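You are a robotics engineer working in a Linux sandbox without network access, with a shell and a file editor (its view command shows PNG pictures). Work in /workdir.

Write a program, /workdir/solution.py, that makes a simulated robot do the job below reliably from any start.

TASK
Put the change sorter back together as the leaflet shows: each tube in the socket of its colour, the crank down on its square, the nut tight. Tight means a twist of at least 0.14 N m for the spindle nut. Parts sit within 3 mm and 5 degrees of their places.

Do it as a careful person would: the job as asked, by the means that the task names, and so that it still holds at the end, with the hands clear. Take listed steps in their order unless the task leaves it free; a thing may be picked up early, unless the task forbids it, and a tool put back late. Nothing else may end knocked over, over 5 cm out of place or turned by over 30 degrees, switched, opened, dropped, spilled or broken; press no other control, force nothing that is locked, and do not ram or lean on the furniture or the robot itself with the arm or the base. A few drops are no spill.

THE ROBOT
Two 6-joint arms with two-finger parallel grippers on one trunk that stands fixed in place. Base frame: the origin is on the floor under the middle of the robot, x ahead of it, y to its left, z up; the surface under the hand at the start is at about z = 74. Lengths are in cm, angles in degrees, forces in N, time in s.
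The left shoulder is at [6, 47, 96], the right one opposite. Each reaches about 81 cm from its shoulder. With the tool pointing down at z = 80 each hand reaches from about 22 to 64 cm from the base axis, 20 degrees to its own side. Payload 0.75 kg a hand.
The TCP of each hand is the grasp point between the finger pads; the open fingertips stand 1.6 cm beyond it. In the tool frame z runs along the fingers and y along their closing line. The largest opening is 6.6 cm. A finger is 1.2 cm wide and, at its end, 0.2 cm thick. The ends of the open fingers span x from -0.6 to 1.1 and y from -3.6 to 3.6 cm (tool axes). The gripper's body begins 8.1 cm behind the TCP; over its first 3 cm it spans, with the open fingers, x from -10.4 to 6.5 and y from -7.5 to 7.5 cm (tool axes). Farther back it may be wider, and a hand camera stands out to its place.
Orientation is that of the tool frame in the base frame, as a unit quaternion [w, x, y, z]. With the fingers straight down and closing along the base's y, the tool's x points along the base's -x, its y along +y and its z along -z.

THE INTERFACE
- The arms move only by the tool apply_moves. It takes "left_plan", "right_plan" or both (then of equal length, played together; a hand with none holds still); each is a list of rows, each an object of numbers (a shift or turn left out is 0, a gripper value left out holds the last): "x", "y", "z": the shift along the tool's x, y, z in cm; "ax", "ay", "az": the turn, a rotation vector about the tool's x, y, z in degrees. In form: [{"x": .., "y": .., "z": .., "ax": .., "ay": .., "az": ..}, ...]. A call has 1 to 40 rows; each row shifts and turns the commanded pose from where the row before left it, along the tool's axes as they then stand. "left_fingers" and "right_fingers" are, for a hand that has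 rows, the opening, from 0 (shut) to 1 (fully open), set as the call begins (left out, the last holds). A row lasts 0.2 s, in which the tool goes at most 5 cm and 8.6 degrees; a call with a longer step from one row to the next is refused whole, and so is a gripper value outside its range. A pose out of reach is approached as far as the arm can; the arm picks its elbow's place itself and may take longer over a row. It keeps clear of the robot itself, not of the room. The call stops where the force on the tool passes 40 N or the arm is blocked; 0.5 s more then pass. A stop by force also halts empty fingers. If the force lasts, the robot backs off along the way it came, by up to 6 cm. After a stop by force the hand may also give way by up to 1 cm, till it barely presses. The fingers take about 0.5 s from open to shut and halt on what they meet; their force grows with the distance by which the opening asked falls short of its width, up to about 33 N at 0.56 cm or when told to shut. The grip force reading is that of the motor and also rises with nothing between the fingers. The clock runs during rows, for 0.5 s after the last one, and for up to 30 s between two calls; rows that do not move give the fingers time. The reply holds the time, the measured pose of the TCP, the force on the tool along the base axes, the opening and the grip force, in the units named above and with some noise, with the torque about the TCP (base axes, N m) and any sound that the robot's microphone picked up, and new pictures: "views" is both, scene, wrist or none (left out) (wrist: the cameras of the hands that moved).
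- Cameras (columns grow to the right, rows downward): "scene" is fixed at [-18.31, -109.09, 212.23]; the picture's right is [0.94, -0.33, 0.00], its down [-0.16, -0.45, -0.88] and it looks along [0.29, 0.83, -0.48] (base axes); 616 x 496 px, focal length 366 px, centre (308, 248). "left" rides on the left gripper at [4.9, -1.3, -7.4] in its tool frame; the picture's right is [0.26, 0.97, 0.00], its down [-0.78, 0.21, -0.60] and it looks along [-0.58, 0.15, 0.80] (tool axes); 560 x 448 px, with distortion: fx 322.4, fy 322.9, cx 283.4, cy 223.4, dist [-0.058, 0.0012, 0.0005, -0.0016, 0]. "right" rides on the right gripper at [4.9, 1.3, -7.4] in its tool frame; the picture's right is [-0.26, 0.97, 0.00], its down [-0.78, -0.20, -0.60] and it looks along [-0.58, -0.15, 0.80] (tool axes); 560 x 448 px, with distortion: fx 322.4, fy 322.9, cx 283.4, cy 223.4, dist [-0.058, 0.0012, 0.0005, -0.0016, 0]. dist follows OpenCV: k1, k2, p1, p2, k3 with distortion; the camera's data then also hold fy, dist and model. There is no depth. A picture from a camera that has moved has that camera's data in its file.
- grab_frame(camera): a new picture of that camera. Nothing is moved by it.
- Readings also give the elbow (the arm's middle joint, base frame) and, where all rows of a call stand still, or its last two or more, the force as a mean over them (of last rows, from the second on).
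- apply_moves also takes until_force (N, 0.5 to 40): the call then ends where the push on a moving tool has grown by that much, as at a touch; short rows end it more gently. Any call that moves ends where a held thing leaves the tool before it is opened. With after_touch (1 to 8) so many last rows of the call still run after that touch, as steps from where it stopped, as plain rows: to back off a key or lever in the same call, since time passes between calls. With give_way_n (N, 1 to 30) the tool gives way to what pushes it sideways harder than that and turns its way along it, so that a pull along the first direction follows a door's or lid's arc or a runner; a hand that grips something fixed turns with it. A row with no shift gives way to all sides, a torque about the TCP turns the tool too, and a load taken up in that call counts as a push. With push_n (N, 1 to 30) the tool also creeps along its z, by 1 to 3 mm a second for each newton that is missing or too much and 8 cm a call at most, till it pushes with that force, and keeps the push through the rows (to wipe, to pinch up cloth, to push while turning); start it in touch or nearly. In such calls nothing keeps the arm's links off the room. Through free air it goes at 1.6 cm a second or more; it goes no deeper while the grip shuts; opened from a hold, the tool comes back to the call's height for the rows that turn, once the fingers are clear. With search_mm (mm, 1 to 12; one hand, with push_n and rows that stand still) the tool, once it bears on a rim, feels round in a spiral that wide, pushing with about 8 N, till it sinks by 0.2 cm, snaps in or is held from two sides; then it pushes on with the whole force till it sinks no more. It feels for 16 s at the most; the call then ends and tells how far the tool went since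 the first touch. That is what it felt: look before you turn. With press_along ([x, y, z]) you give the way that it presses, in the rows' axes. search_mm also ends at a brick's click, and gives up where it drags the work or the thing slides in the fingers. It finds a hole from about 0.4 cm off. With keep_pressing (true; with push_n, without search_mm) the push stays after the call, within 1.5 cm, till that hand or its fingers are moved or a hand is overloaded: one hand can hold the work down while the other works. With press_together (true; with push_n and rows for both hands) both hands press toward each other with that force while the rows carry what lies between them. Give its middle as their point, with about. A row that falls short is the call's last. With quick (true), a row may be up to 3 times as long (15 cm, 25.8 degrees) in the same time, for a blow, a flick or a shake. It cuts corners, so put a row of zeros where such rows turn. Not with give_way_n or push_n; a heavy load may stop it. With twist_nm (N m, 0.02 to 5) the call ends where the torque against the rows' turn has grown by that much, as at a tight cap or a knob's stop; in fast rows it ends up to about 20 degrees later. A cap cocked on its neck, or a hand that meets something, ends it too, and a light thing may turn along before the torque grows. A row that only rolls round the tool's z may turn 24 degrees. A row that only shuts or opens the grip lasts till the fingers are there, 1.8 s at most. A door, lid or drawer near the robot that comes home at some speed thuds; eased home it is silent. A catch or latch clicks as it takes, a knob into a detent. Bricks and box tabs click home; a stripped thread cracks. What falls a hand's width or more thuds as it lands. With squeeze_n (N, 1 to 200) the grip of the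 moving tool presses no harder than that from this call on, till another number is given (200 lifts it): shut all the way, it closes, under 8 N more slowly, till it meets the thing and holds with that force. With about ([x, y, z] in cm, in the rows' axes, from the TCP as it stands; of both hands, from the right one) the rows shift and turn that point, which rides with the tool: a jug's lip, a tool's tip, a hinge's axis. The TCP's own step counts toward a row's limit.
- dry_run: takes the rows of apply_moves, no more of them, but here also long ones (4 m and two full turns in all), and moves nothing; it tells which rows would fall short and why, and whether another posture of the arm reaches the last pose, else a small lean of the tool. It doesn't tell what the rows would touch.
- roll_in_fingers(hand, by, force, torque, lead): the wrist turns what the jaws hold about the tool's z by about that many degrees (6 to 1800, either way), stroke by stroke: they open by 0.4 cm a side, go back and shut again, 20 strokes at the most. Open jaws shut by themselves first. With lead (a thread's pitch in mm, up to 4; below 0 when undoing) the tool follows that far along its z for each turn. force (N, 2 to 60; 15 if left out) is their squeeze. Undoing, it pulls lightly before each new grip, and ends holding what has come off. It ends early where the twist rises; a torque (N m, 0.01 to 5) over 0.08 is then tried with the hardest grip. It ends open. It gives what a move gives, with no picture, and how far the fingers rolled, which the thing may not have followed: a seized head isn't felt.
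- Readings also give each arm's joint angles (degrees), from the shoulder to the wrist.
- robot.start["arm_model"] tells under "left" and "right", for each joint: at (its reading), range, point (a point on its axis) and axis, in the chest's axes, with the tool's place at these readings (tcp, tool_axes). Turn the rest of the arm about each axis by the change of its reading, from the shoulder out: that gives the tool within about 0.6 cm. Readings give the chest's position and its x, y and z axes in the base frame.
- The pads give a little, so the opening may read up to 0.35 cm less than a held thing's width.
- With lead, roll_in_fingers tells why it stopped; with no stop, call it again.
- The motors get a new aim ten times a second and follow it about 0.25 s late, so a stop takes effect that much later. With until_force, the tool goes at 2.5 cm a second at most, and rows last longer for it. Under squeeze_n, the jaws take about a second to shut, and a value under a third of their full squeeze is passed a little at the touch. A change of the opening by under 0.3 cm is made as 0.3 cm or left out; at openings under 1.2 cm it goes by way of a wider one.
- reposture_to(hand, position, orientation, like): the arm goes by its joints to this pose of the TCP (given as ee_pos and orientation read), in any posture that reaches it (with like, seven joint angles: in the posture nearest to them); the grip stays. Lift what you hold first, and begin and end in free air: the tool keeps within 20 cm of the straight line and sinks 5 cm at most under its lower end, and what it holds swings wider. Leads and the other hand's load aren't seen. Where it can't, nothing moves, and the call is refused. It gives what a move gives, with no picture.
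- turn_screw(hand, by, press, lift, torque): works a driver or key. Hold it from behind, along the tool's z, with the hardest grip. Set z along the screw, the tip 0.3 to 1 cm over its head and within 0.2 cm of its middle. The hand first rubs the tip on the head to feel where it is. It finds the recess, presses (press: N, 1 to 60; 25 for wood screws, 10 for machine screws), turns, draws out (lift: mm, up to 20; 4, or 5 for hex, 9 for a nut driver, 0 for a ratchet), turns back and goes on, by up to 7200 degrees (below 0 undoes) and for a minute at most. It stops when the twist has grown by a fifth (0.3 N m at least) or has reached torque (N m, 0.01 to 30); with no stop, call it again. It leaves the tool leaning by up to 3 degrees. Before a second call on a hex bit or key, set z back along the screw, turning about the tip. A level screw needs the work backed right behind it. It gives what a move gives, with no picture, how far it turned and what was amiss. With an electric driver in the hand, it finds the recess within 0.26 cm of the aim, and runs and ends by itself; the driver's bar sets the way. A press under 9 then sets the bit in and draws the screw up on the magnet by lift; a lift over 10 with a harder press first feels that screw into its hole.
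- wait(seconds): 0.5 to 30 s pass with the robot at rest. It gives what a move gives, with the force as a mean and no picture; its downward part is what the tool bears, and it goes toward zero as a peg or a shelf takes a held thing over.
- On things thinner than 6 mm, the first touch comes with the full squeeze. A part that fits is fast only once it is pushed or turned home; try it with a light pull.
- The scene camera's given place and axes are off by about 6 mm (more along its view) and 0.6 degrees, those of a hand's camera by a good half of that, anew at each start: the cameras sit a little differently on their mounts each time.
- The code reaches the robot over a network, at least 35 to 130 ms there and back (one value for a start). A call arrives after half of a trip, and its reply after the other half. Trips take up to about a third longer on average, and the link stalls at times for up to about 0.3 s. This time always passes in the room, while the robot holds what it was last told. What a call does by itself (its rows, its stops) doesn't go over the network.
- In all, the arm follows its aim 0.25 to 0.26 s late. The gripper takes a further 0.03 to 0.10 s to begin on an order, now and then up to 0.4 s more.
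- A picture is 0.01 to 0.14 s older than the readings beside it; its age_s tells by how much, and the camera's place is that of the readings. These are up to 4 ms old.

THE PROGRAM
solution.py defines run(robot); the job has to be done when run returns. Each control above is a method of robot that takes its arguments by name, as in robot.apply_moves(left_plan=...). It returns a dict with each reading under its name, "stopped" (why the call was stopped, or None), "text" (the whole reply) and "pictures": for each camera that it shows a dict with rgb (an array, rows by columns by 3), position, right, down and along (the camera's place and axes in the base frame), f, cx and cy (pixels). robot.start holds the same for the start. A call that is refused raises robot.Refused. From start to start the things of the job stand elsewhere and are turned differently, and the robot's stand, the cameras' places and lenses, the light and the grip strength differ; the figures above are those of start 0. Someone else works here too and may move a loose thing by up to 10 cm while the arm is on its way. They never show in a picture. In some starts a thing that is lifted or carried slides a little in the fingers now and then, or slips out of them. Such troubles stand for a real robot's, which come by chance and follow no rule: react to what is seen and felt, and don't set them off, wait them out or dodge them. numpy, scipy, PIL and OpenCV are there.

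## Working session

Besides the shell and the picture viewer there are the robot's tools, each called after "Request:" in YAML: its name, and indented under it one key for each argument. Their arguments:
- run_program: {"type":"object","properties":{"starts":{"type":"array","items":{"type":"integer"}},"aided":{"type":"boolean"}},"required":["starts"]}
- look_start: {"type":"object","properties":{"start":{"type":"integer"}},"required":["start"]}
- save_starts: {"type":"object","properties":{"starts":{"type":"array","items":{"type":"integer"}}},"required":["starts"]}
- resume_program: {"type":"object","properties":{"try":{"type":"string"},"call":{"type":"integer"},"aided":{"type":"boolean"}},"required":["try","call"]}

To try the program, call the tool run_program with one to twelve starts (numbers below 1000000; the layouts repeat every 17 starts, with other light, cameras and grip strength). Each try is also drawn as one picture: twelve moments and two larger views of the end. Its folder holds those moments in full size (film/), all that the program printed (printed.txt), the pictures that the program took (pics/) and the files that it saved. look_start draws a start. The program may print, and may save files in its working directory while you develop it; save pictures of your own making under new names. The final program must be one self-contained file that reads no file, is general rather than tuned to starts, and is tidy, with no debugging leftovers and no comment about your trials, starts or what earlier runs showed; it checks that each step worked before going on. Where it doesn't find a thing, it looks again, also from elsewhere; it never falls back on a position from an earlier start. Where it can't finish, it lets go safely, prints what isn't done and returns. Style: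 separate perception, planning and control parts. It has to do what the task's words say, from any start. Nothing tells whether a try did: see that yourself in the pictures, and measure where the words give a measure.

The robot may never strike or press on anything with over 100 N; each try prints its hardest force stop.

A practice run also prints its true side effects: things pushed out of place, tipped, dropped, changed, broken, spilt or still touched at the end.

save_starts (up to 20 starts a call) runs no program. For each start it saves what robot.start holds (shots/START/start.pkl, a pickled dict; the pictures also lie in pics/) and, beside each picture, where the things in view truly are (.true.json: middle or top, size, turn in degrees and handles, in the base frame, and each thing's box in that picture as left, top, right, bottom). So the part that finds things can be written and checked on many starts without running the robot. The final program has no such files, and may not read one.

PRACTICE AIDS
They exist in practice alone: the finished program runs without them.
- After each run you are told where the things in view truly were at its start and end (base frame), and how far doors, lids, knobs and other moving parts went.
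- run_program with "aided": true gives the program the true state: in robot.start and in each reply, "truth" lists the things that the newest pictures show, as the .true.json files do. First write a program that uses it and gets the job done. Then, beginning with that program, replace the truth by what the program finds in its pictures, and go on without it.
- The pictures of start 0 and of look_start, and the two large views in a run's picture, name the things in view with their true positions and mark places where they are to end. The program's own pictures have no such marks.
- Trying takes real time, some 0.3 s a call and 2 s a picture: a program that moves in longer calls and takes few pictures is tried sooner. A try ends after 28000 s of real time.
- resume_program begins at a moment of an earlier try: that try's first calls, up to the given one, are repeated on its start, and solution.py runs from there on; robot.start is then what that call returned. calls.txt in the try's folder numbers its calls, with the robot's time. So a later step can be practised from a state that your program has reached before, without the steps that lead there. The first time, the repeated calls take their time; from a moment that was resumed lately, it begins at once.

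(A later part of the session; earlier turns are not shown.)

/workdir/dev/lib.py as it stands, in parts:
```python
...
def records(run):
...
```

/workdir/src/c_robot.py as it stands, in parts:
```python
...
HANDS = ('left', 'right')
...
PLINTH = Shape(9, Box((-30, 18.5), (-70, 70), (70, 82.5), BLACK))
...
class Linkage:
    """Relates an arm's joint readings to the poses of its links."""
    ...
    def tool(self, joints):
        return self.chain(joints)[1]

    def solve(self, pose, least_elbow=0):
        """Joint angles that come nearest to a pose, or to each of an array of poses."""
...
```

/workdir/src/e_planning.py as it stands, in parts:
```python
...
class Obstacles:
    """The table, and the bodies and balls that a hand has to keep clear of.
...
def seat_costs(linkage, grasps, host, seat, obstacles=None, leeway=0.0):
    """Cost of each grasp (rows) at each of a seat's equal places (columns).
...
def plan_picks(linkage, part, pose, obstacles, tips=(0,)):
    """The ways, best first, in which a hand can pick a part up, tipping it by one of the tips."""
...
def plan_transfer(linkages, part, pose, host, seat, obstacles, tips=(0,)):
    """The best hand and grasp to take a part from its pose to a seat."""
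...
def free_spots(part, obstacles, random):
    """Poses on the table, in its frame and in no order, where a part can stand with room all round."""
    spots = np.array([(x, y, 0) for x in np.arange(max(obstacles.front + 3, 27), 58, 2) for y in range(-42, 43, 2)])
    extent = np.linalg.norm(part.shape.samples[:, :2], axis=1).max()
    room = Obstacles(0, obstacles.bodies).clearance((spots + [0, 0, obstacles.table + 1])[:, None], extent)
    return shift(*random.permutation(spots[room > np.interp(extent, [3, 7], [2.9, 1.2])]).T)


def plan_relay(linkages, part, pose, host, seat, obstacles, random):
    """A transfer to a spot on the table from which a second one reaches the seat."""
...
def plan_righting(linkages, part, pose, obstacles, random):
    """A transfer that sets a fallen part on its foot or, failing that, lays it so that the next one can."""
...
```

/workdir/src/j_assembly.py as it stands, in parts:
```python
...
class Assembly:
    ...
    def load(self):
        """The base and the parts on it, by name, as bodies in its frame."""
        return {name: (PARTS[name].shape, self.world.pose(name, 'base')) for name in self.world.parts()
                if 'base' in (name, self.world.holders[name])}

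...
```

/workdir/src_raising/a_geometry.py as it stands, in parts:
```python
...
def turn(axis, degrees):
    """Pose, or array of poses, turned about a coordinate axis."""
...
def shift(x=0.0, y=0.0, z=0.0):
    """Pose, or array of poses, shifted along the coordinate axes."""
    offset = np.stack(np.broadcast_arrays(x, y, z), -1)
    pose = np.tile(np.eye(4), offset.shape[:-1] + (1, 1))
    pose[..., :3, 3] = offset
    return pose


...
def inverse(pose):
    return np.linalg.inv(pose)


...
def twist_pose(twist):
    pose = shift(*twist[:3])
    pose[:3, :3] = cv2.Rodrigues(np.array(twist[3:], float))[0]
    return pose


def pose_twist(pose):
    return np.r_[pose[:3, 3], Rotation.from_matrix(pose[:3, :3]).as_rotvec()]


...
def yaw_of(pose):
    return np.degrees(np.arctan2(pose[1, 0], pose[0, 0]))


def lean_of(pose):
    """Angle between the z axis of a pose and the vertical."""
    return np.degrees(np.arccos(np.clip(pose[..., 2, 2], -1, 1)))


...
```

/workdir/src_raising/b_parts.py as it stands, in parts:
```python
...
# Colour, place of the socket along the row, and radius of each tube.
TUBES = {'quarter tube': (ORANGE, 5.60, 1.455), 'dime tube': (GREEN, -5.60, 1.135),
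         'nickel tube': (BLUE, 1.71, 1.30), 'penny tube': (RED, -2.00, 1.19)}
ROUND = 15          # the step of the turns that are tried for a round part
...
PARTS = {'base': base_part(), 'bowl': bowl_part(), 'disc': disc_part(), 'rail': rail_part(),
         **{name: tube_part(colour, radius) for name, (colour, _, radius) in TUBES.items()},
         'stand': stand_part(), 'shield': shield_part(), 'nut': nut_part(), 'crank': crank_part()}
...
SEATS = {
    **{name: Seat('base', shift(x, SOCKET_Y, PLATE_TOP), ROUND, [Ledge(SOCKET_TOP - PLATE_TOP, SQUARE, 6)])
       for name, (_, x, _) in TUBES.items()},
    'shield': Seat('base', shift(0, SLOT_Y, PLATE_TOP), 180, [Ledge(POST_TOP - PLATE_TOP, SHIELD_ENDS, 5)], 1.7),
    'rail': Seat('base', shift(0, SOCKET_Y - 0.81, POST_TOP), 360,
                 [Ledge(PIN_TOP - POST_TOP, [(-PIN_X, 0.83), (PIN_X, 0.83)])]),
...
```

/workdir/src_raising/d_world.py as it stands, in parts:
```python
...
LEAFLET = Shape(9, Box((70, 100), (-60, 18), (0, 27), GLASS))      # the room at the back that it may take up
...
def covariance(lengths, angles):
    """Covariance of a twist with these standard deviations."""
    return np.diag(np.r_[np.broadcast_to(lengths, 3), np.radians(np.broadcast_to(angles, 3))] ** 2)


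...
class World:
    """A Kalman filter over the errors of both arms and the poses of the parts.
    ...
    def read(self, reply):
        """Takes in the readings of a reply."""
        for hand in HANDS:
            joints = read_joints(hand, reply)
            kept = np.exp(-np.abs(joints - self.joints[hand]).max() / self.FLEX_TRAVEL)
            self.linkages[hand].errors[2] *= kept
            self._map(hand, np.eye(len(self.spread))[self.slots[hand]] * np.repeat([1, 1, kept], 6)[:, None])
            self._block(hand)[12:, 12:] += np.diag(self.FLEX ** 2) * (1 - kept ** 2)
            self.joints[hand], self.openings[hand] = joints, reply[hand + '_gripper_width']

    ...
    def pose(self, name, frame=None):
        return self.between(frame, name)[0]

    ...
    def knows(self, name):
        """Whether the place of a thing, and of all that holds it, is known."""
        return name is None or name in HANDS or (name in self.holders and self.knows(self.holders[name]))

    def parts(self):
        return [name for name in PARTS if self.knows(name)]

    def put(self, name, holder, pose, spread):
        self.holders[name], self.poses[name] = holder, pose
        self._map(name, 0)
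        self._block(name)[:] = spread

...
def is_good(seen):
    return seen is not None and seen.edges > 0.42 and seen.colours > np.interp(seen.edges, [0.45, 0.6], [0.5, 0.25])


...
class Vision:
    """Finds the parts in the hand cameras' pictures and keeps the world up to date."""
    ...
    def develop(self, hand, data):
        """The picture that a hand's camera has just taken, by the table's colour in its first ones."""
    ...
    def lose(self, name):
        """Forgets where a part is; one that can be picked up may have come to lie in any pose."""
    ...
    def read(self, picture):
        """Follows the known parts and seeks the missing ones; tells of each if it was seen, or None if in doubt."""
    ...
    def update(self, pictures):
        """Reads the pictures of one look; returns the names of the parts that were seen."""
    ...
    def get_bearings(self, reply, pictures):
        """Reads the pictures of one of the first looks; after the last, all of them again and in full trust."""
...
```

```bash
cd /workdir/dev && cat > t_469.py <<'EOF'
from lib import *
L=[Linkage(h) for h in HANDS]
def P(x,y,yaw,z=74): return shift(x,y,z)@turn('z',yaw)
base=P(50.5,-0.3,-86);rail=P(44.7,22.3,84);stand=P(54.4,21.4,-84)
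bodies={'base':base,'stand':stand,'bowl':P(53.1,-21,-76)@shift(y=.45),'disc':P(56.4,-36.2,-63),'crank':P(39.8,-37.4,79)@shift(x=-.88),'nut':P(33.4,-12.3,0)}
for n in (*TUBES,'shield'): bodies[n]=base@SEATS[n].pose
ob=Obstacles(74,[(PARTS[n].shape,T) for n,T in bodies.items()]+[(LEAFLET,shift(z=74)),(PLINTH,np.eye(4))],None,31)
part=PARTS['rail'];rnd=np.random.default_rng(1)
for l in L:
    pk=plan_picks(l,part,rail,ob);print(l.hand,len(pk),[round(p.cost,1) for p in pk[:10]])
    c=seat_costs(l,part.grasps,base,SEATS['rail'],ob)[0].min(1);print(' seat',np.isfinite(c).sum(),np.sort(c)[:5])
d=plan_transfer(L,part,rail,base,SEATS['rail'],ob);print('direct',d.cost,d.hand)
t=time.time();d=plan_relay(L,part,rail,base,SEATS['rail'],ob,rnd);print('relay',d.cost,d.hand,time.time()-t)
t=time.time();d=plan_righting(L,part,rail,ob,rnd);print('right',d.cost,d.hand,time.time()-t)
print(len(free_spots(part,ob,rnd)))
EOF
python3 t_469.py; cat rec.py; cat ../runs/077_start469/pics/240_left.json | head -40
```

```text
left 111 [np.float64(0.2), np.float64(0.3), np.float64(0.3), np.float64(0.4), np.float64(0.6), np.float64(0.6), np.float64(0.6), np.float64(0.7), np.float64(0.7), np.float64(0.7)]
 seat 78 [0.69 0.7  0.72 0.73 0.75]
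right 0 []
 seat 82 [0.72 0.73 0.74 0.76 0.77]
direct 2.0807924122456605 left
relay 1.8652242988813637 left 3.1596384048461914
right 0.5777547424309922 left 2.337190628051758
70

# ---- dev only: recorder, checkpoints
import pickle as _pk, time as _tm, os as _os, glob as _gl, traceback as _tb, copy as _cp
np.set_printoptions(precision=2,suppress=True,linewidth=200)
class Rec:
    def __init__(s,robot):
        s._r=robot;s.Refused=robot.Refused;s.start=robot.start;s.n=0;s.f=open('rec.pkl','wb');s.t0=_tm.time();s._put('start',{},robot.start)
    def _put(s,name,kw,r):
        r=dict(r);s.clock=r.get('clock',0);s.last=r
        if r.get('pictures'): r['pictures']={k:{**v,'rgb':cv2.imencode('.png',v['rgb'],[cv2.IMWRITE_PNG_COMPRESSION,1])[1]} for k,v in r['pictures'].items()}
        _pk.dump((name,kw,r,_tm.time()-s.t0),s.f);s.f.flush()
    def note(s,tag,x): _pk.dump(('note',tag,x,_tm.time()-s.t0),s.f);s.f.flush()
    def __getattr__(s,name):
        def call(**kw):
            s.n+=1;r=getattr(s._r,name)(**kw);s._put(name,kw,r);return r
        return call
_G={}
def _fmt(x):
    if isinstance(x,np.ndarray) and x.shape==(6,): return '[%.2f %.2f %.2f | %.1f %.1f %.1f]'%(*x[:3],*np.degrees(x[3:]))
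    return '%.2f'%x if isinstance(x,float) else str(x)
def note(*a):
    r=_G['robot'];open('log.txt','a').write('%3d %4.0f '%(r.n,r.clock)+' '.join(map(_fmt,a))+'\n')
def _plain(o,skip=()):
    return {k:v for k,v in o.__dict__.items() if k not in skip}
def _state():
    j=_G['job'];b=j.bench;w=b.world
    return dict(world=_plain(w,['linkages']),errors={h:w.linkages[h].errors for h in HANDS},vision=_plain(b.vision,['world','lenses','log','searches','first_looks']),
      lenses={h:_plain(b.vision.lenses[h]) for h in HANDS},arms={h:_plain(b.arms[h],['robot','on_reply','nominal','reply']) for h in HANDS},
      bench=_plain(b,['robot','world','vision','arms','pictures']),job=_plain(j,['bench','world']))
def _restore(robot,S):
    class R0: pass
    r0=R0();r0.start=dict(robot.start);r0.start['pictures']={h:dict(f=1,cx=1,cy=1,rgb=np.zeros((2,2,3))) for h in HANDS}
    b=Workbench(r0);j=Assembly(b);b.robot=robot;w=b.world;w.__dict__.update(S['world']);b.vision.__dict__.update(S['vision']);b.__dict__.update(S['bench']);j.__dict__.update(S['job'])
    for h in HANDS: w.linkages[h].errors=S['errors'][h];b.vision.lenses[h].__dict__.update(S['lenses'][h]);b.arms[h].__dict__.update(S['arms'][h]);b.arms[h].robot=robot
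    b.vision.rough=S['vision'].get('rough',False)
    if isinstance(b.vision.fitted,set): b.vision.fitted={n:w.pose(n,'base') for n in b.vision.fitted}
    return j
def checkpoint(tag):
    r=_G['robot'];_pk.dump(_state(),open('cp_%d.pkl'%r.n,'wb'));note('CHECKPOINT',tag)
_look0=Workbench.look
def _look(self,*hands):
    self.vision.log=[];r=_look0(self,*hands);rb=_G['robot'];w=self.world
    rb.note('look',dict(n=rb.n,state=_state(),log=[(h,n,tuple(s)) for h,n,s in self.vision.log]))
    open('looks.txt','a').write('%3d '%rb.n+' '.join('%s:%s %.2f/%.2f/%.2f%s'%(h[0],n[:4],s.shown,s.edges,s.colours,'' if is_good(s) else '!') for h,n,s in self.vision.log)+'\n')
    return r
Workbench.look=_look
def begin(robot,resume=None):
    robot=_G['robot']=Rec(robot)
    if resume:
        robot.n=resume[1];j=_restore(robot,_pk.load(open(_gl.glob('/workdir/runs/%s*'%resume[0])[0]+'/cp_%d.pkl'%resume[1],'rb')))
    else: j=Assembly(Workbench(robot))
    _G['job']=j;return j
{"position": [42.78, 20.71, 96.33], "right": [0.9754, -0.1513, 0.1606], "down": [-0.1451, -0.9882, -0.0495], "along": [0.1661, 0.025, -0.9858], "f": 322.4, "cx": 283.4, "cy": 223.4, "fy": 322.9, "dist": [-0.058, 0.0012, 0.0005, -0.0016, 0], "model": "radial", "age_s": 0.041}
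```

```bash
cd /workdir && sed -n 1,166p src/c_robot.py | head -120; sed -n 290,385p src/d_world.py; cat runs/077_start469/pics/003_right.json; echo; ls runs/077_start469/pics | grep png | tr '\n' ' '
```

```text
# =============================================================================
# Model of the robot
# =============================================================================

HANDS = ('left', 'right')
OTHER_HAND = {'left': 'right', 'right': 'left'}
SIDE = {'left': 1, 'right': -1}
SHOULDER = {'left': np.array([6, 47, 96.0]), 'right': np.array([6, -47, 96.0])}
ELBOW_OFFSET, LINK_LENGTH, HAND_LENGTH = 5.955, 30.0, 19.975
UPPER_ARM, KINK = np.hypot(ELBOW_OFFSET, LINK_LENGTH), np.arctan2(ELBOW_OFFSET, LINK_LENGTH)
JOINT_AXES = 'zyyzyz'
LINKS = [shift(), shift(ELBOW_OFFSET, 0, LINK_LENGTH), shift(z=LINK_LENGTH),
         shift(), shift(), shift(z=HAND_LENGTH)]
# The working range keeps away from the joint stops and the singular postures.
JOINT_LOW = np.array([-110, -70, 25, -120, 8, -170.0])
JOINT_HIGH = np.array([110, 70, 150, 120, 123, 170.0])
# Torque, in N cm, that bends each joint by a degree.
JOINT_STIFFNESS = np.array([140, 140, 140, 35, 35, 35])
FULL_OPENING, PAD_MIDDLE = 6.6, (0, 0, 0.7)
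CAMERA_MOUNT = {'left': twist_pose([4.8351, -1.3047, -7.3153, -0.5433, -0.4182, 1.2638]),
                'right': twist_pose([4.8365, 1.3097, -7.4198, -0.4483, -0.5821, 1.7600])}

# Sections of a finger: z, then the spans in x and, from the pad outward, in y.
FINGER_SECTIONS = np.array([[1.62, -0.26, 0.74, 0.00, 0.15], [-3.5, -2.10, 1.80, 0.50, 2.47],
                            [-4.4, -2.50, 2.60, 0.55, 2.55], [-5.1, -2.70, 2.65, 0.55, 2.55],
                            [-7.3, -2.00, 1.90, 0.55, 2.55]])
# Balls that cover the gripper's body and the wrist: x, y, z, radius.
BODY_BALLS = np.array(
    [(x, y, -8.6, 1.8) for x in (-1.1, 1.5) for y in np.linspace(-6.4, 6.4, 7)]
    + [(x, y, z, 1.7) for x, z in ((5.4, -8.0), (4.0, -9.5)) for y in (-1.4, 1.4)]
    + [(x, y, -11.7, 2.7) for x in (-9.7, -7.2, -4.7) for y in (-1.0, 1.0)]
    + [(-0.7, 0, -12.0, 3.6), (0, 0, -16.0, 4.0), (0, 0, -20.0, 4.2)])
# The plate that both arms stand on.
PLINTH = Shape(9, Box((-30, 18.5), (-70, 70), (70, 82.5), BLACK))


def joint_margin(joints):
    """Degrees left to the nearest end of the working range."""
    return np.minimum(joints - JOINT_LOW, JOINT_HIGH - joints).min(-1)


def spare_reach(joints):
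    """How much farther from the shoulder the wrist can go."""
    def reach(elbow):
        return (UPPER_ARM + LINK_LENGTH) * np.cos((np.radians(elbow) - KINK) / 2)

    return reach(JOINT_LOW[2]) - reach(joints[..., 2])


def joint_loads(joints):
    """Lever of the arm's weight at each joint, as a share of its greatest."""
    q = np.radians(np.moveaxis(joints, -1, 0))
    upper, fore = np.sin(q[1] + 0.2), np.sin(q[1] + q[2])
    reach = np.cos(q[1] + q[2]) * np.cos(q[3]) * np.sin(q[4]) + fore * np.cos(q[4])
    roll = -fore * np.sin(q[3]) * np.sin(q[4])
    pitch = fore * np.cos(q[3]) * np.cos(q[4]) + np.cos(q[1] + q[2]) * np.sin(q[4])
    return np.stack([0 * fore, 0.55 * upper + 0.38 * fore + 0.07 * reach,
                     0.85 * fore + 0.15 * reach, roll, pitch, 0 * fore], -1)


def finger_corners(opening, levels):
    """Corners of both fingers' sections at these levels, as finger x level x corner x 3."""
    z, *spans = FINGER_SECTIONS[::-1].T
    x_low, x_high, y_low, y_high = (np.interp(levels, z, span) for span in spans)
    corners = np.array([[x, y + opening / 2, levels]
                        for x in (x_low, (x_low + x_high) / 2, x_high) for y in (y_low, y_high)])
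    corners = corners.transpose(2, 0, 1)
    return np.stack([corners, corners * [1, -1, 1]])


def hand_balls(opening, coarse=False):
    """Balls, in the tool's axes, that cover the whole hand."""
    if coarse:
        middles = finger_corners(opening, np.array([0.8, -2, -5])).mean(2).reshape(-1, 3)
        return np.vstack([np.c_[middles, [0.9, 1.8, 2.5] * 2], BODY_BALLS])
    tips = finger_corners(opening, np.r_[1.62:-3:-0.65, -3.5:-7.5:-0.9]).reshape(-1, 3)
    return np.vstack([np.c_[tips, np.interp(-tips[:, 2], [-1.6, 1, 5], [0, 0.05, 0.4])], BODY_BALLS])


def joint_twists(frames):
    """Twist of the tool, in base axes, for one degree of each joint."""
    axes = [frame[:3, 'xyz'.index(axis)] for frame, axis in zip(frames, JOINT_AXES)]
    points = [frame[:3, 3] for frame in frames]
    return np.radians(np.c_[np.cross(points, axes), axes].T)


class Linkage:
    """Relates an arm's joint readings to the poses of its links."""

    def __init__(self, hand):
        self.hand = hand
        # By joint: a fixed offset, a give in proportion to its load, and a passing flex.
        self.errors = np.zeros((3, 6))

    def _error(self, joints):
        offsets, give, flex = self.errors
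        return offsets + give * joint_loads(joints) + flex

    def chain(self, joints):
        """Frames of the six joints, and the tool's pose."""
        frames, pose = [], shift(*SHOULDER[self.hand])
        for axis, angle, link in zip(JOINT_AXES, np.moveaxis(joints + self._error(joints), -1, 0), LINKS):
            frames.append(pose @ turn(axis, angle))
            pose = frames[-1] @ link
        return frames, pose

    def tool(self, joints):
        return self.chain(joints)[1]

    def solve(self, pose, least_elbow=0):
        """Joint angles that come nearest to a pose, or to each of an array of poses."""
        wrist = pose[..., :3, 3] - HAND_LENGTH * pose[..., :3, 2] - SHOULDER[self.hand]
        cosine = ((wrist ** 2).sum(-1) - UPPER_ARM ** 2 - LINK_LENGTH ** 2) / (2 * UPPER_ARM * LINK_LENGTH)
        bend = np.maximum(np.arccos(np.clip(cosine, -1, 1)), np.radians(least_elbow) - KINK)
        waist = np.degrees(np.arctan2(wrist[..., 1], wrist[..., 0]))
        shoulder = np.degrees(np.arctan2(np.hypot(wrist[..., 0], wrist[..., 1]), wrist[..., 2]) - KINK
                              - np.arctan2(LINK_LENGTH * np.sin(bend), UPPER_ARM + LINK_LENGTH * np.cos(bend)))
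        elbow = np.degrees(bend + KINK)
        rest = turn('y', -shoulder - elbow) @ turn('z', -waist) @ pose
        for channel, higher, lower, normals in self.part.marks:
            points = transform(pose, np.array([higher, lower]))
            shown = (((unit(inverse(pose)[:3, 3] - higher) * normals).sum(1) > 0.4)
                     & lens.sees(points, view.picture.cover).all(0))
            first, second = sample(view.channels, lens.project(points))[..., channel]
            worth += 0.3 * np.nansum(np.clip(first - second - 0.25, -1, 1)[shown]) / max(shown.sum(), 4)
        return worth

    def guesses(self, point, doubt):
        """The poses about a seed, with their covariances, that best match the newest picture."""
        shape, key, view = self.part.shape, shift(*self.part.key[1]), self.views[0]
        poses = shift(*point) @ self.turns @ inverse(key)
        lowest = transform(poses, shape.samples)[..., 2].min(1)
        guesses = []
        for pose in poses[lowest > -0.2 * shape.radius - 1.5 * doubt[2, 2] ** 0.5]:
            spread = covariance(0, 9)
            spread[:3, :3] = pose[:3, :3].T @ doubt @ pose[:3, :3]
            spread = adjoint(key) @ spread @ adjoint(key).T
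            near, score = seek_outline(shape, inverse(view.camera) @ pose, spread, view.picture,
                                       self.others(view, pose), self.random)
            guesses.append((score + self.marks_worth(view, view.camera @ near), view.camera @ near, spread))
        return [guess[1:] for guess in sorted(guesses, key=lambda guess: -guess[0])[:16]]

    def refine(self, pose, spread, homes):
        """Fits a guess to all the pictures, twice over."""
        shape = self.part.shape
        for widening in (1, 0.3):
            doubt, sightings = widening * spread, []
            for view in self.views[::-1]:
                expected, doubt = inverse(view.camera) @ pose, doubt + self.CAMERA_ERROR
                others = self.others(view, pose)
                near, score = seek_outline(shape, expected, doubt, view.picture, others, self.random)
                seen = fit_outline(shape, near, expected, doubt, view.picture, others) if np.isfinite(score) else None
                sightings += [seen] if seen else []
                if is_good(seen):
                    pose, doubt = view.camera @ seen.pose, np.linalg.inv(np.linalg.inv(doubt) + seen.information)
        marks = sum(self.marks_worth(view, pose) for view in self.views)
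        worths = np.array([worth_of(seen) for seen in sightings if is_good(seen)])
        host = next((host for host, home in homes.items()
                     if gap(home, pose)[0] < 0.5 and lean_of(pose) < 8), 'table')
        marked = marks > 0.08 or not self.part.marks or host != 'table'
        sure = (worths > 0.36).sum() >= 2 if marked else marks >= 0 and (worths > 0.55).sum() >= 3
        self.log.append((marks, sightings))
        return self.Fit(marks + sum(map(worth_of, sightings)) + 0.03 * pose[2, 2], pose, host,
                        sure and not any(map(is_bad, sightings)))

    def add(self, picture, hints=()):
        """Takes in a picture, and poses that are worth trying; returns the fit of the part, once it is sure."""
        world = self.world
        self.bodies = [(PARTS[name].shape, world.pose(name, 'table')) for name in world.parts()]
        self.views = [self.view_of(picture), *self.views[:2]]
        homes = {seat.host: world.pose(seat.host, 'table') @ seat.pose for seat in self.seats if world.knows(seat.host)}
        guesses = [(pose, self.GUESS_ERROR) for pose in (*homes.values(), *self.leads, *hints)]
        guesses += [guess for seed in self.seeds() for guess in self.guesses(*seed)]
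        self.log = []
        fits = [self.refine(*guess, homes) for guess in guesses]
        self.log = list(zip(fits, self.log))
        fits = [fit for fit in sorted(fits, key=lambda fit: -fit.worth) if fit.worth > 0.4 and self.is_borne(fit)]
        self.leads, self.focus = [fit.pose for fit in fits[:3]], self.origin
        if fits and fits[0].worth > self.random.uniform(0.2, 0.8):
            self.focus = transform(fits[0].pose, self.part.shape.centre[None])[0]
        return fits[0] if fits and fits[0].sure else None


class Vision:
    """Finds the parts in the hand cameras' pictures and keeps the world up to date."""

    ROUGH_LOOKS = 7

    def __init__(self, world, start):
        self.world = world
        self.lenses = {hand: Lens(start['pictures'][hand]) for hand in HANDS}
        self.greys = {hand: [] for hand in HANDS}
        self.misses = dict.fromkeys(PARTS, 0)
        self.last_poses = {'base': shift(45, 0, TABLE_LEVEL)}
        self.searches = {}
        self.fitted = {}        # the parts that are done, with the poses on the base in which they were left
        self.first_looks = []
        self.rough = True       # whether the cameras may still be so far off that an outline is easily mistaken
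        self.random = np.random.default_rng(0)
        world.put('shield', 'stand', STAND_SEAT.pose, covariance((0.3, 0.05, 0.03), (2, 0.3, 0.5)))
        self.log = []

    def develop(self, hand, data):
        """The picture that a hand's camera has just taken, by the table's colour in its first ones."""
        lens, rgb, greys, cover = self.lenses[hand], data['rgb'], self.greys[hand], self.cover(hand)
        if len(greys) < 5:
            spots = transform(self.world.pose('table', hand + ' camera'), TABLE_SPOTS[TABLE_SPOTS[:, 0] < 68])
            spots = spots[lens.sees(spots, cover) & (np.linalg.norm(spots, axis=1) > 25)]
            if len(spots) > 35:
                greys.append(np.median(sample(cv2.blur(rgb, (5, 5)), lens.project(spots)[None])[0], 0))
        return Picture(hand, lens, rgb, np.median(greys or rgb[np.isinf(cover)], 0), cover)

    def cover(self, hand):
        """Depth of the robot at each pixel of a hand's camera."""
        world, camera = self.world, hand + ' camera'
{"position": [27.56, -12.97, 112.72], "right": [0.2513, 0.9677, -0.0195], "down": [0.7842, -0.1918, 0.59], "along": [0.5672, -0.1635, -0.8071], "f": 322.4, "cx": 283.4, "cy": 223.4, "fy": 322.9, "dist": [-0.058, 0.0012, 0.0005, -0.0016, 0], "model": "radial", "age_s": 0.025}
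000_left.png 000_right.png 000_scene.png 003_left.png 003_right.png 007_left.png 010_left.png 013_left.png 017_right.png 020_right.png 022_right.png 026_left.png 028_left.png 035_left.png 039_left.png 039_right.png 042_left.png 042_right.png 047_left.png 047_right.png 052_left.png 052_right.png 055_left.png 057_left.png 064_left.png 070_left.png 070_right.png 073_left.png 073_right.png 077_left.png 077_right.png 082_left.png 082_right.png 086_left.png 088_left.png 095_left.png 099_left.png 099_right.png 101_left.png 101_right.png 106_left.png 106_right.png 111_left.png 111_right.png 115_right.png 117_right.png 122_right.png 126_left.png 126_right.png 128_left.png 128_right.png 133_left.png 133_right.png 137_left.png 137_right.png 140_left.png 142_left.png 147_left.png 152_left.png 152_right.png 154_left.png 154_right.png 159_left.png 159_right.png 161_left.png 161_right.png 163_left.png 163_right.png 168_left.png 168_right.png 171_left.png 174_left.png 176_left.png 181_left.png 185_left.png 189_left.png 194_left.png 198_left.png 202_left.png 206_left.png 211_left.png 215_left.png 219_left.png 223_left.png 228_left.png 232_left.png 236_left.png 240_left.png 
```

```bash
cd /workdir && sed -n 120,166p src/c_robot.py; grep -n "class Lens" -A25 src/d_perception.py | head -50; ls runs/*/rec.pkl | tail -3
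```

```text
        rest = turn('y', -shoulder - elbow) @ turn('z', -waist) @ pose
        angles = np.stack([waist, shoulder, elbow, np.degrees(np.arctan2(rest[..., 1, 2], rest[..., 0, 2])),
                           lean_of(rest), np.degrees(np.arctan2(rest[..., 2, 1], -rest[..., 2, 0]))], -1)
        return angles - self._error(angles - self.errors[0])

    def stretch(self, joints):
        """The way of the joints, as a unit vector, that takes the wrist straight away from the shoulder."""
        frames = self.chain(joints)[0]
        outward = unit(frames[3][:3, 3] - SHOULDER[self.hand])
        return unit(np.linalg.lstsq(joint_twists(frames), np.r_[outward, 0, 0, 0], rcond=None)[0])

    def balls(self, joints, carried):
        """Centres and radii of balls on the arm's links and of those that the tool carries."""
        frames, tool = self.chain(joints)
        shoulder, elbow, wrist = (frames[i][..., None, :3, 3] for i in (1, 2, 3))
        share = np.linspace(0, 1, 7)[:-1, None]
        centres = [transform(tool, carried[:, :3]), elbow + share * (wrist - elbow),
                   shoulder + share[3:] * (elbow - shoulder)]
        return np.concatenate(centres, -2), np.r_[carried[:, 3], np.full(9, 4.0)]

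    def bend(self, joints, point):
        """Degrees by which each joint has to be led ahead to press down with 1 N at a point."""
        twists = np.degrees(joint_twists(self.chain(joints)[0]))
        return -(twists[2] + np.cross(twists[3:].T, point)[:, 2]) / JOINT_STIFFNESS

    def line(self, start, goal, step, angle_step):
        """Joint angles in a straight line to the goal, so close that the tool moves a step at most."""
        tools = self.tool(np.linspace(start, goal, 9))
        moves = [gap(a, b) for a, b in zip(tools, tools[1:])]
        count = int(8 * (np.max(moves, 0) / [step, angle_step]).max()) + 1
        return np.linspace(start, goal, count + 1)[1:]


def read_joints(hand, reply):
    """Joint angles that best fit all of a reply's rounded readings."""
    waist, shoulder, _, elbow, roll, pitch, spin = reply[hand + '_joint angles']
    sign = -SIDE[hand]
    joints = np.array([sign * waist, shoulder, elbow, sign * roll, pitch, sign * spin])
    frames, tool = Linkage(hand).chain(joints)
    twists = joint_twists(frames)
    rows, misses = [np.eye(6) / 0.04], [np.zeros(6)]
    for key, point, used, spread in (('_ee_pos', tool[:3, 3], 6, 0.01),
                                     ('_elbow', frames[2][:3, 3], 2, 0.04)):
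        motion = twists[:3] + np.cross(twists[3:].T, point).T
        rows.append(motion * (np.arange(6) < used) / spread)
        misses.append((reply[hand + key] - point) / spread)
    return joints + np.linalg.lstsq(np.vstack(rows), np.concatenate(misses), rcond=None)[0]
26:class Lens:
27-    """Projection of a hand camera."""
28-
29-    def __init__(self, data):
30-        self.focal = np.array([data['f'], data.get('fy', data['f'])])
31-        self.centre = np.array([data['cx'], data['cy']])
32-        self.distortion = np.array(data.get('dist', np.zeros(5)), float)
33-        self.size = np.array(data['rgb'].shape[1::-1])
34-
35-    def project(self, points):
36-        x, y = np.moveaxis(points[..., :2] / np.maximum(points[..., 2:], 0.3), -1, 0)
37-        k1, k2, p1, p2, k3 = self.distortion
38-        r = np.minimum(x * x + y * y, 2.5)
39-        gain = 1 + r * (k1 + r * (k2 + r * k3))
40-        bent = np.stack([x * gain + 2 * p1 * x * y + p2 * (r + 2 * x * x),
41-                         y * gain + 2 * p2 * x * y + p1 * (r + 2 * y * y)], -1)
42-        return bent * self.focal + self.centre
43-
44-    def rays(self, pixels):
45-        if not len(pixels):
46-            return np.zeros((0, 3))
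47-        matrix = np.r_[np.c_[np.diag(self.focal), self.centre], [[0, 0, 1]]]
48-        flat = cv2.undistortPoints(np.reshape(pixels, (-1, 1, 2)).astype(float), matrix, self.distortion)
49-        return np.c_[flat[:, 0], np.ones(len(flat))]
50-
51-    def sees(self, points, cover, border=4):
runs/074_start462/rec.pkl
runs/075_start462/rec.pkl
runs/076_start109/rec.pkl
```

```bash
cd /workdir/dev && cat > replay.py <<'EOF'
"""replays the pictures of a FINAL run (no log) through Vision"""
from lib import *
import json
def cam(d):
    T=np.eye(4);R=np.array([d['right'],d['down'],d['along']]).T;u,_,v=np.linalg.svd(R);T[:3,:3]=u@v;T[:3,3]=d['position'];return T
MOUNT={}
for x in records('075_start462'):
    if x[0]=='apply_moves' and x[2].get('pictures'):
        for h,d in x[2]['pictures'].items():
            if h in HANDS: MOUNT.setdefault(h,[]).append(pose_twist(inverse(Linkage(h).tool(read_joints(h,x[2])))@cam(d)))
MOUNT={h:twist_pose(np.mean(v,0)) for h,v in MOUNT.items()}
def read_joints(hand,reply): return reply[hand+'_j']
def note(*a): print('   note',*a)
def looks(run):
    out={}
    for f in sorted(glob.glob('/workdir/runs/%s/pics/*.json'%run)):
        n,h=os.path.basename(f)[:-5].split('_')
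        if h in HANDS:
            d=json.load(open(f));d['rgb']=cv2.imread(f[:-4]+'png')[:,:,::-1].copy();out.setdefault(int(n),{})[h]=d
    state={};res=[]
    for n in sorted(out):
        for h,d in out[n].items(): state[h+'_j']=Linkage(h).solve(cam(d)@inverse(MOUNT[h]));state[h+'_gripper_width']=6.6
        res.append((n,{**state,'pictures':out[n]}))
    return res
def show(w,names=None):
    for n in names or w.parts():
        if w.knows(n): p=w.pose(n);print('     ',n,w.holders[n],p[:3,3],'yaw %.0f lean %.0f'%(yaw_of(p),lean_of(p)))
EOF
cat > t_469b.py <<'EOF'
exec(open('replay.py').read())
Ls=looks('077_start469');start=Ls[0][1]
w=World(start);v=Vision(w,start)
OPEN={7:6.6,10:5.4,13:6.6,17:5.4,20:6.6,22:5.4,174:5.4}
PUT={35:'dime tube',64:'nickel tube',95:'quarter tube',122:'penny tube',147:'shield'}
for n,r in Ls[1:]:
    if n>185: break
    for h in r['pictures']: r[h+'_gripper_width']=OPEN.get(n,6.6 if n<23 or n>170 else 3.5)
    if n in PUT:
        k=PUT[n];w.put(k,'base',SEATS[k].pose,covariance(0.05,1));v.fitted[k]=SEATS[k].pose
    w.read(r);v.log=[];pics=[v.develop(h,d) for h,d in r['pictures'].items()]
    seen=v.get_bearings(r,pics) if v.rough else v.update(pics)
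    print(n,' '.join('%s:%s %.2f/%.2f/%.2f%s'%(h[0],k[:4],s.shown,s.edges,s.colours,'' if is_good(s) else '!') for h,k,s in v.log if k in('rail','stand','base')),v.misses['rail'],v.misses['stand'])
    if n in(22,137,168) or n>170: show(w,['base','rail','stand'])
    if n==168: pickle.dump((w.__dict__,),open('/tmp/w168.pkl','wb'))
EOF
time python3 t_469b.py
```

```text
Traceback (most recent call last):
  File "/workdir/dev/t_469b.py", line 3, in <module>
    w=World(start);v=Vision(w,start)
  File "/workdir/src/d_world.py", line 59, in __init__
    self.joints[hand] = read_joints(hand, start)
                        ~~~~~~~~~~~^^^^^^^^^^^^^
  File "/workdir/src/c_robot.py", line 155, in read_joints
    waist, shoulder, _, elbow, roll, pitch, spin = reply[hand + '_joint angles']
                                                   ~~~~~^^^^^^^^^^^^^^^^^^^^^^^^
KeyError: 'left_joint angles'

real	0m2.423s
user	0m1.947s
sys	0m0.172s
```

```bash
cd /workdir/dev && cat >> replay.py <<'EOF'
import lib;lib.read_joints=read_joints;lib.note=note
EOF
time python3 t_469b.py
```

```text
3  0 0
7 l:base 0.38/0.72/0.99 0 0
10 l:base 0.45/0.64/0.99 l:rail 1.00/0.80/1.00 l:stan 0.91/0.53/0.97 0 0
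13 l:base 0.88/0.65/0.99 l:rail 0.95/0.86/0.99 l:stan 0.86/0.60/1.00 0 0
17  0 0
20 r:base 0.23/0.58/0.95 0 0
22 r:base 0.48/0.57/0.95 l:base 0.32/0.56/0.96 l:rail 0.89/0.51/1.00 l:stan 1.00/0.55/0.73 r:base 0.57/0.55/0.98 l:base 0.38/0.73/0.99 l:rail 1.00/0.58/1.00 l:stan 1.00/0.57/0.95 l:base 0.45/0.64/0.99 l:rail 1.00/0.81/1.00 l:stan 0.92/0.53/0.95 l:base 0.88/0.65/0.99 l:rail 0.94/0.87/0.99 l:stan 0.86/0.61/1.00 r:base 0.23/0.58/0.95 r:base 0.48/0.57/0.95 0 0
      base table [50.3  -0.14 74.02] yaw -86 lean 0
      rail table [44.38 22.49 74.02] yaw 84 lean 0
      stand table [54.06 21.62 74.02] yaw 96 lean 0
26 l:rail 0.57/0.60/1.00 l:stan 0.51/0.67/0.91 0 0
28 l:rail 0.55/0.59/0.89 l:stan 0.53/0.69/0.88 0 0
35 l:rail 0.43/0.57/1.00 l:stan 0.43/0.64/0.86 0 0
39 l:base 0.13/0.62/0.88 r:base 0.63/0.57/0.81 0 0
42 l:base 0.18/0.45/0.46! r:base 0.63/0.51/0.66 0 0
47 l:base 0.22/0.43/0.52 r:base 0.63/0.49/0.70 0 0
52 l:base 0.31/0.54/0.76 r:base 0.64/0.50/0.69 0 0
55 l:base 0.68/0.59/0.89 l:rail 0.29/0.54/1.00 l:stan 0.33/0.57/0.94 0 0
57 l:base 0.64/0.60/0.86 l:rail 0.26/0.52/1.00 l:stan 0.16/0.56/0.87 0 0
64 l:base 0.60/0.45/0.54 l:rail 0.22/0.50/1.00 l:stan 0.14/0.58/0.85 0 0
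70 l:base 0.46/0.41/0.60! r:base 0.74/0.51/0.85 r:rail 0.18/0.69/1.00 r:stan 0.22/0.69/0.77 0 0
73 l:base 0.49/0.45/0.56 r:base 0.71/0.51/0.83 r:rail 0.18/0.69/1.00 r:stan 0.22/0.70/0.65 0 0
77 l:base 0.49/0.43/0.56 r:base 0.70/0.51/0.84 r:rail 0.17/0.71/0.99 r:stan 0.22/0.70/0.71 0 0
82 l:base 0.57/0.61/0.82 r:base 0.74/0.51/0.85 r:rail 0.17/0.70/1.00 r:stan 0.21/0.70/0.70 0 0
86 l:base 0.27/0.60/0.94 l:rail 0.84/0.55/0.60 l:stan 0.64/0.60/0.92 0 0
88 l:base 0.23/0.57/0.88 l:rail 0.86/0.51/0.36! l:stan 0.63/0.61/0.91 0 0
95 l:base 0.24/0.57/0.90 l:rail 1.00/0.47/0.67 l:stan 0.60/0.28/0.00! 0 1
99 l:base 0.18/0.55/0.69 r:base 0.50/0.56/0.76 0 1
101 l:base 0.18/0.66/0.86 r:base 0.45/0.52/0.69 0 1
106 l:base 0.23/0.67/0.89 r:base 0.45/0.53/0.71 0 1
111 l:base 0.32/0.63/0.94 r:base 0.51/0.56/0.75 0 1
115 r:base 0.13/0.46/1.00 0 1
117  0 1
122  0 1
126 l:base 0.39/0.60/0.73 l:rail 0.17/0.59/1.00 r:base 0.27/0.43/0.66 r:stan 0.25/0.37/0.55! 0 1
128 l:base 0.40/0.55/0.70 l:rail 0.17/0.57/0.99 r:base 0.30/0.59/0.61 0 1
133 l:base 0.40/0.55/0.74 l:rail 0.17/0.56/1.00 r:base 0.31/0.61/0.67 0 1
137 l:base 0.40/0.55/0.72 l:rail 0.17/0.56/0.90 r:base 0.61/0.62/0.94 r:stan 0.48/0.55/0.76 0 0
      base table [50.14 -0.14 74.09] yaw -86 lean 0
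      rail table [44.23 22.48 74.09] yaw 84 lean 0
      stand table [53.91 21.57 74.09] yaw 96 lean 0
140 l:base 0.28/0.65/0.98 l:rail 0.35/0.73/1.00 l:stan 0.44/0.63/0.92 0 0
142 l:base 0.26/0.66/0.81 l:rail 0.34/0.76/1.00 l:stan 0.42/0.63/0.96 0 0
147 l:base 0.29/0.36/0.49! l:rail 0.28/0.76/1.00 l:stan 0.48/0.19/0.57! 0 1
152 l:base 0.31/0.59/0.75 r:base 0.52/0.47/0.89 0 1
154 l:base 0.31/0.56/0.68 r:base 0.52/0.48/0.85 0 1
159 l:base 0.31/0.48/0.52 r:base 0.51/0.46/0.83 0 1
161 l:base 0.29/0.42/0.42! r:base 0.49/0.44/0.81 0 1
163 l:base 0.26/0.29/0.31! r:base 0.45/0.42/0.86! 0 1
168 l:base 0.33/0.56/0.69 r:base 0.50/0.41/0.83! 0 1
      base table [50.14 -0.15 74.12] yaw -86 lean 0
      rail table [44.23 22.46 74.11] yaw 84 lean 0
      stand table [53.9  21.56 74.11] yaw 96 lean 0
171 l:base 0.79/0.69/0.81 l:rail 1.00/0.56/1.00 l:stan 0.60/0.62/0.95 0 0
      base table [50.14 -0.15 74.12] yaw -86 lean 0
      rail table [44.23 22.47 74.12] yaw 84 lean 0
      stand table [53.59 21.57 74.12] yaw 97 lean 0
174 l:rail 0.93/0.77/1.00 l:stan 0.91/0.65/0.92 0 0
      base table [50.14 -0.14 74.12] yaw -86 lean 0
      rail table [44.23 22.48 74.11] yaw 84 lean 0
      stand table [53.6  21.55 74.11] yaw 97 lean 0
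176 l:base 0.17/0.65/0.98 l:rail 0.94/0.75/1.00 l:stan 0.86/0.61/0.98 0 0
      base table [50.14 -0.14 74.11] yaw -86 lean 0
      rail table [44.23 22.48 74.1 ] yaw 84 lean 0
      stand table [53.6  21.56 74.11] yaw 96 lean 0
181 l:base 0.13/0.58/1.00 l:rail 1.00/0.76/1.00 l:stan 0.94/0.62/0.99 0 0
      base table [50.14 -0.14 74.11] yaw -86 lean 0
      rail table [44.23 22.48 74.1 ] yaw 84 lean 0
      stand table [53.6  21.57 74.1 ] yaw 96 lean 0
185 l:base 0.18/0.66/1.00 l:rail 1.00/0.76/1.00 l:stan 0.73/0.63/0.96 0 0
      base table [50.14 -0.14 74.11] yaw -86 lean 0
      rail table [44.23 22.48 74.1 ] yaw 84 lean 0
      stand table [53.6  21.57 74.1 ] yaw 96 lean 0
real	0m37.832s
user	0m36.639s
sys	0m0.323s
```

```bash
cd /workdir/dev && cat > t_469c.py <<'EOF'
exec(open('replay.py').read())
import copy
Ls=looks('077_start469');start=Ls[0][1]
w=World(start);v=Vision(w,start)
OPEN={7:6.6,10:5.4,13:6.6,17:5.4,20:6.6,22:5.4,174:5.4}
PUT={35:'dime tube',64:'nickel tube',95:'quarter tube',122:'penny tube',147:'shield'}
def step(w,v,n,r,verbose):
    for h in r['pictures']: r[h+'_gripper_width']=OPEN.get(n,6.6 if n<23 or n>170 else 3.5)
    if n in PUT:
        k=PUT[n];w.put(k,'base',SEATS[k].pose,covariance(0.05,1));v.fitted[k]=SEATS[k].pose
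    w.read(r);v.log=[];pics=[v.develop(h,d) for h,d in r['pictures'].items()]
    seen=v.get_bearings(r,pics) if v.rough else v.update(pics)
    if verbose:
        print(n,w.pose('left camera')[:3,3],' '.join('%s:%s %.2f/%.2f/%.2f%s'%(h[0],k[:4],s.shown,s.edges,s.colours,'' if is_good(s) else '!') for h,k,s in v.log if k in('rail','stand','base')),v.misses['rail'],v.misses['stand'])
        show(w,['rail','stand'])
for n,r in Ls[1:]:
    if n<=168: step(w,v,n,r,False)
v.log=[]
for lost in ('stand','rail'):
  for seed in range(3):
    w2,v2=copy.deepcopy((w,v));v2.random=np.random.default_rng(seed);print('== lost',lost,seed);v2.lose(lost)
    for n,r in Ls:
        if 168<n<=176: step(w2,v2,n,r,True)
EOF
time python3 t_469c.py; for n in 171 174; do cut -c1-170 ../runs/077_start469/pics/${n}_left.json; done; sed -n 128,156p ../runs/077_start469/calls.txt
```

```text
== lost stand 0
   note lose stand
171 [40.39 40.54 97.38] l:base 0.79/0.69/0.81 l:rail 1.00/0.56/1.00 0 0
      rail table [44.23 22.47 74.12] yaw 84 lean 0
174 [42.06  5.49 99.79] l:rail 0.93/0.77/1.00 0 0
      rail table [44.22 22.48 74.11] yaw 84 lean 0
      stand table [53.61 21.54 74.11] yaw 96 lean 0
176 [42.97 19.99 98.54] l:base 0.17/0.65/0.98 l:rail 0.94/0.75/1.00 l:stan 0.86/0.61/0.98 0 0
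      rail table [44.23 22.48 74.1 ] yaw 84 lean 0
      stand table [53.61 21.56 74.11] yaw 96 lean 0
== lost stand 1
   note lose stand
171 [40.39 40.54 97.38] l:base 0.79/0.69/0.81 l:rail 1.00/0.56/1.00 0 0
      rail table [44.23 22.47 74.12] yaw 84 lean 0
174 [42.05  5.49 99.8 ] l:rail 0.93/0.77/1.00 0 0
      rail table [44.23 22.48 74.11] yaw 84 lean 0
      stand table [53.62 21.54 74.11] yaw 96 lean 0
176 [42.97 19.99 98.54] l:base 0.17/0.65/0.98 l:rail 0.94/0.76/1.00 l:stan 0.86/0.61/0.98 0 0
      rail table [44.23 22.48 74.11] yaw 84 lean 0
      stand table [53.61 21.56 74.11] yaw 96 lean 0
== lost stand 2
   note lose stand
171 [40.39 40.54 97.38] l:base 0.79/0.69/0.81 l:rail 1.00/0.56/1.00 0 0
      rail table [44.23 22.47 74.12] yaw 84 lean 0
174 [42.06  5.49 99.79] l:rail 0.93/0.77/1.00 0 0
      rail table [44.22 22.48 74.11] yaw 84 lean 0
      stand table [53.62 21.54 74.11] yaw 96 lean 0
176 [42.97 19.99 98.54] l:base 0.17/0.65/0.98 l:rail 0.94/0.75/1.00 l:stan 0.86/0.61/0.98 0 0
      rail table [44.23 22.48 74.1 ] yaw 84 lean 0
      stand table [53.61 21.56 74.11] yaw 96 lean 0
== lost rail 0
   note lose rail
171 [40.4  40.55 97.33] l:base 0.79/0.69/0.81 l:stan 0.60/0.62/0.95 0 0
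      stand table [53.58 21.58 74.12] yaw 97 lean 0
   note found rail table [49.25 21.77  1.58] z [-0.27  0.02 -0.96] yaw 83.7135016262741 1.0479178526973802
174 [42.07  5.52 99.73] l:stan 0.91/0.66/0.92 0 0
      rail table [49.25 21.77 75.7 ] yaw 84 lean 164
      stand table [53.56 21.6  74.12] yaw 97 lean 0
176 [42.95 19.99 98.51] l:base 0.17/0.65/0.98 l:rail 0.98/0.55/0.97 l:stan 0.52/0.58/0.98 0 0
      rail table [49.28 21.78 75.71] yaw 84 lean 166
      stand table [53.58 21.56 74.12] yaw 97 lean 0
== lost rail 1
   note lose rail
171 [40.4  40.55 97.33] l:base 0.79/0.69/0.81 l:stan 0.60/0.62/0.95 0 0
      stand table [53.58 21.59 74.12] yaw 97 lean 0
   note found rail table [49.25 21.76  1.57] z [-0.27  0.02 -0.96] yaw 83.70143039957412 1.0536823250613172
174 [42.07  5.52 99.73] l:stan 0.91/0.66/0.92 0 0
      rail table [49.25 21.76 75.69] yaw 84 lean 164
      stand table [53.56 21.6  74.12] yaw 97 lean 0
176 [42.95 19.99 98.51] l:base 0.17/0.65/0.98 l:rail 0.98/0.55/0.97 l:stan 0.52/0.58/0.98 0 0
      rail table [49.29 21.78 75.69] yaw 84 lean 166
      stand table [53.57 21.56 74.12] yaw 97 lean 0
== lost rail 2
   note lose rail
171 [40.4  40.55 97.33] l:base 0.79/0.69/0.81 l:stan 0.60/0.62/0.95 0 0
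      stand table [53.58 21.59 74.12] yaw 97 lean 0
   note found rail table [49.25 21.71  1.55] z [-0.27  0.03 -0.96] yaw 83.74685146674524 1.1185551276846617
174 [42.07  5.52 99.73] l:stan 0.91/0.66/0.92 0 0
      rail table [49.25 21.71 75.66] yaw 84 lean 164
      stand table [53.56 21.6  74.12] yaw 97 lean 0
176 [42.95 19.99 98.51] l:base 0.17/0.65/0.98 l:rail 0.98/0.55/0.98 l:stan 0.52/0.58/0.98 0 0
      rail table [49.29 21.75 75.66] yaw 84 lean 166
      stand table [53.57 21.56 74.12] yaw 97 lean 0
{"position": [40.6, 40.71, 97.25], "right": [0.9091, 0.3821, -0.1659], "down": [0.3918, -0.6492, 0.652], "along": [0.1413, -0.6577, -0.74], "f": 322.4, "cx": 283.4, "cy":
{"position": [42.42, 5.25, 99.52], "right": [0.2655, -0.8119, -0.52], "down": [-0.9549, -0.1467, -0.2584], "along": [0.1335, 0.5651, -0.8142], "f": 322.4, "cx": 283.4, "c
128 326.0 s apply_moves
129 326.7 s apply_moves
130 330.3 s apply_moves
131 331.1 s apply_moves
132 334.3 s apply_moves
133 335.1 s apply_moves
134 338.2 s apply_moves
135 339.6 s apply_moves
136 341.9 s apply_moves
137 342.7 s apply_moves
138 348.4 s apply_moves
139 352.4 s apply_moves
140 353.1 s apply_moves
141 359.8 s apply_moves
142 360.6 s apply_moves
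143 377.9 s apply_moves
144 378.7 s apply_moves
145 379.9 s apply_moves
146 380.6 s apply_moves
147 384.0 s apply_moves
148 384.7 s apply_moves
149 385.9 s apply_moves
150 386.7 s apply_moves
151 389.4 s apply_moves
152 390.1 s apply_moves
153 391.3 s apply_moves
154 392.1 s apply_moves
155 395.2 s apply_moves
156 396.0 s apply_moves
real	1m19.513s
user	1m17.339s
sys	0m0.560s
```

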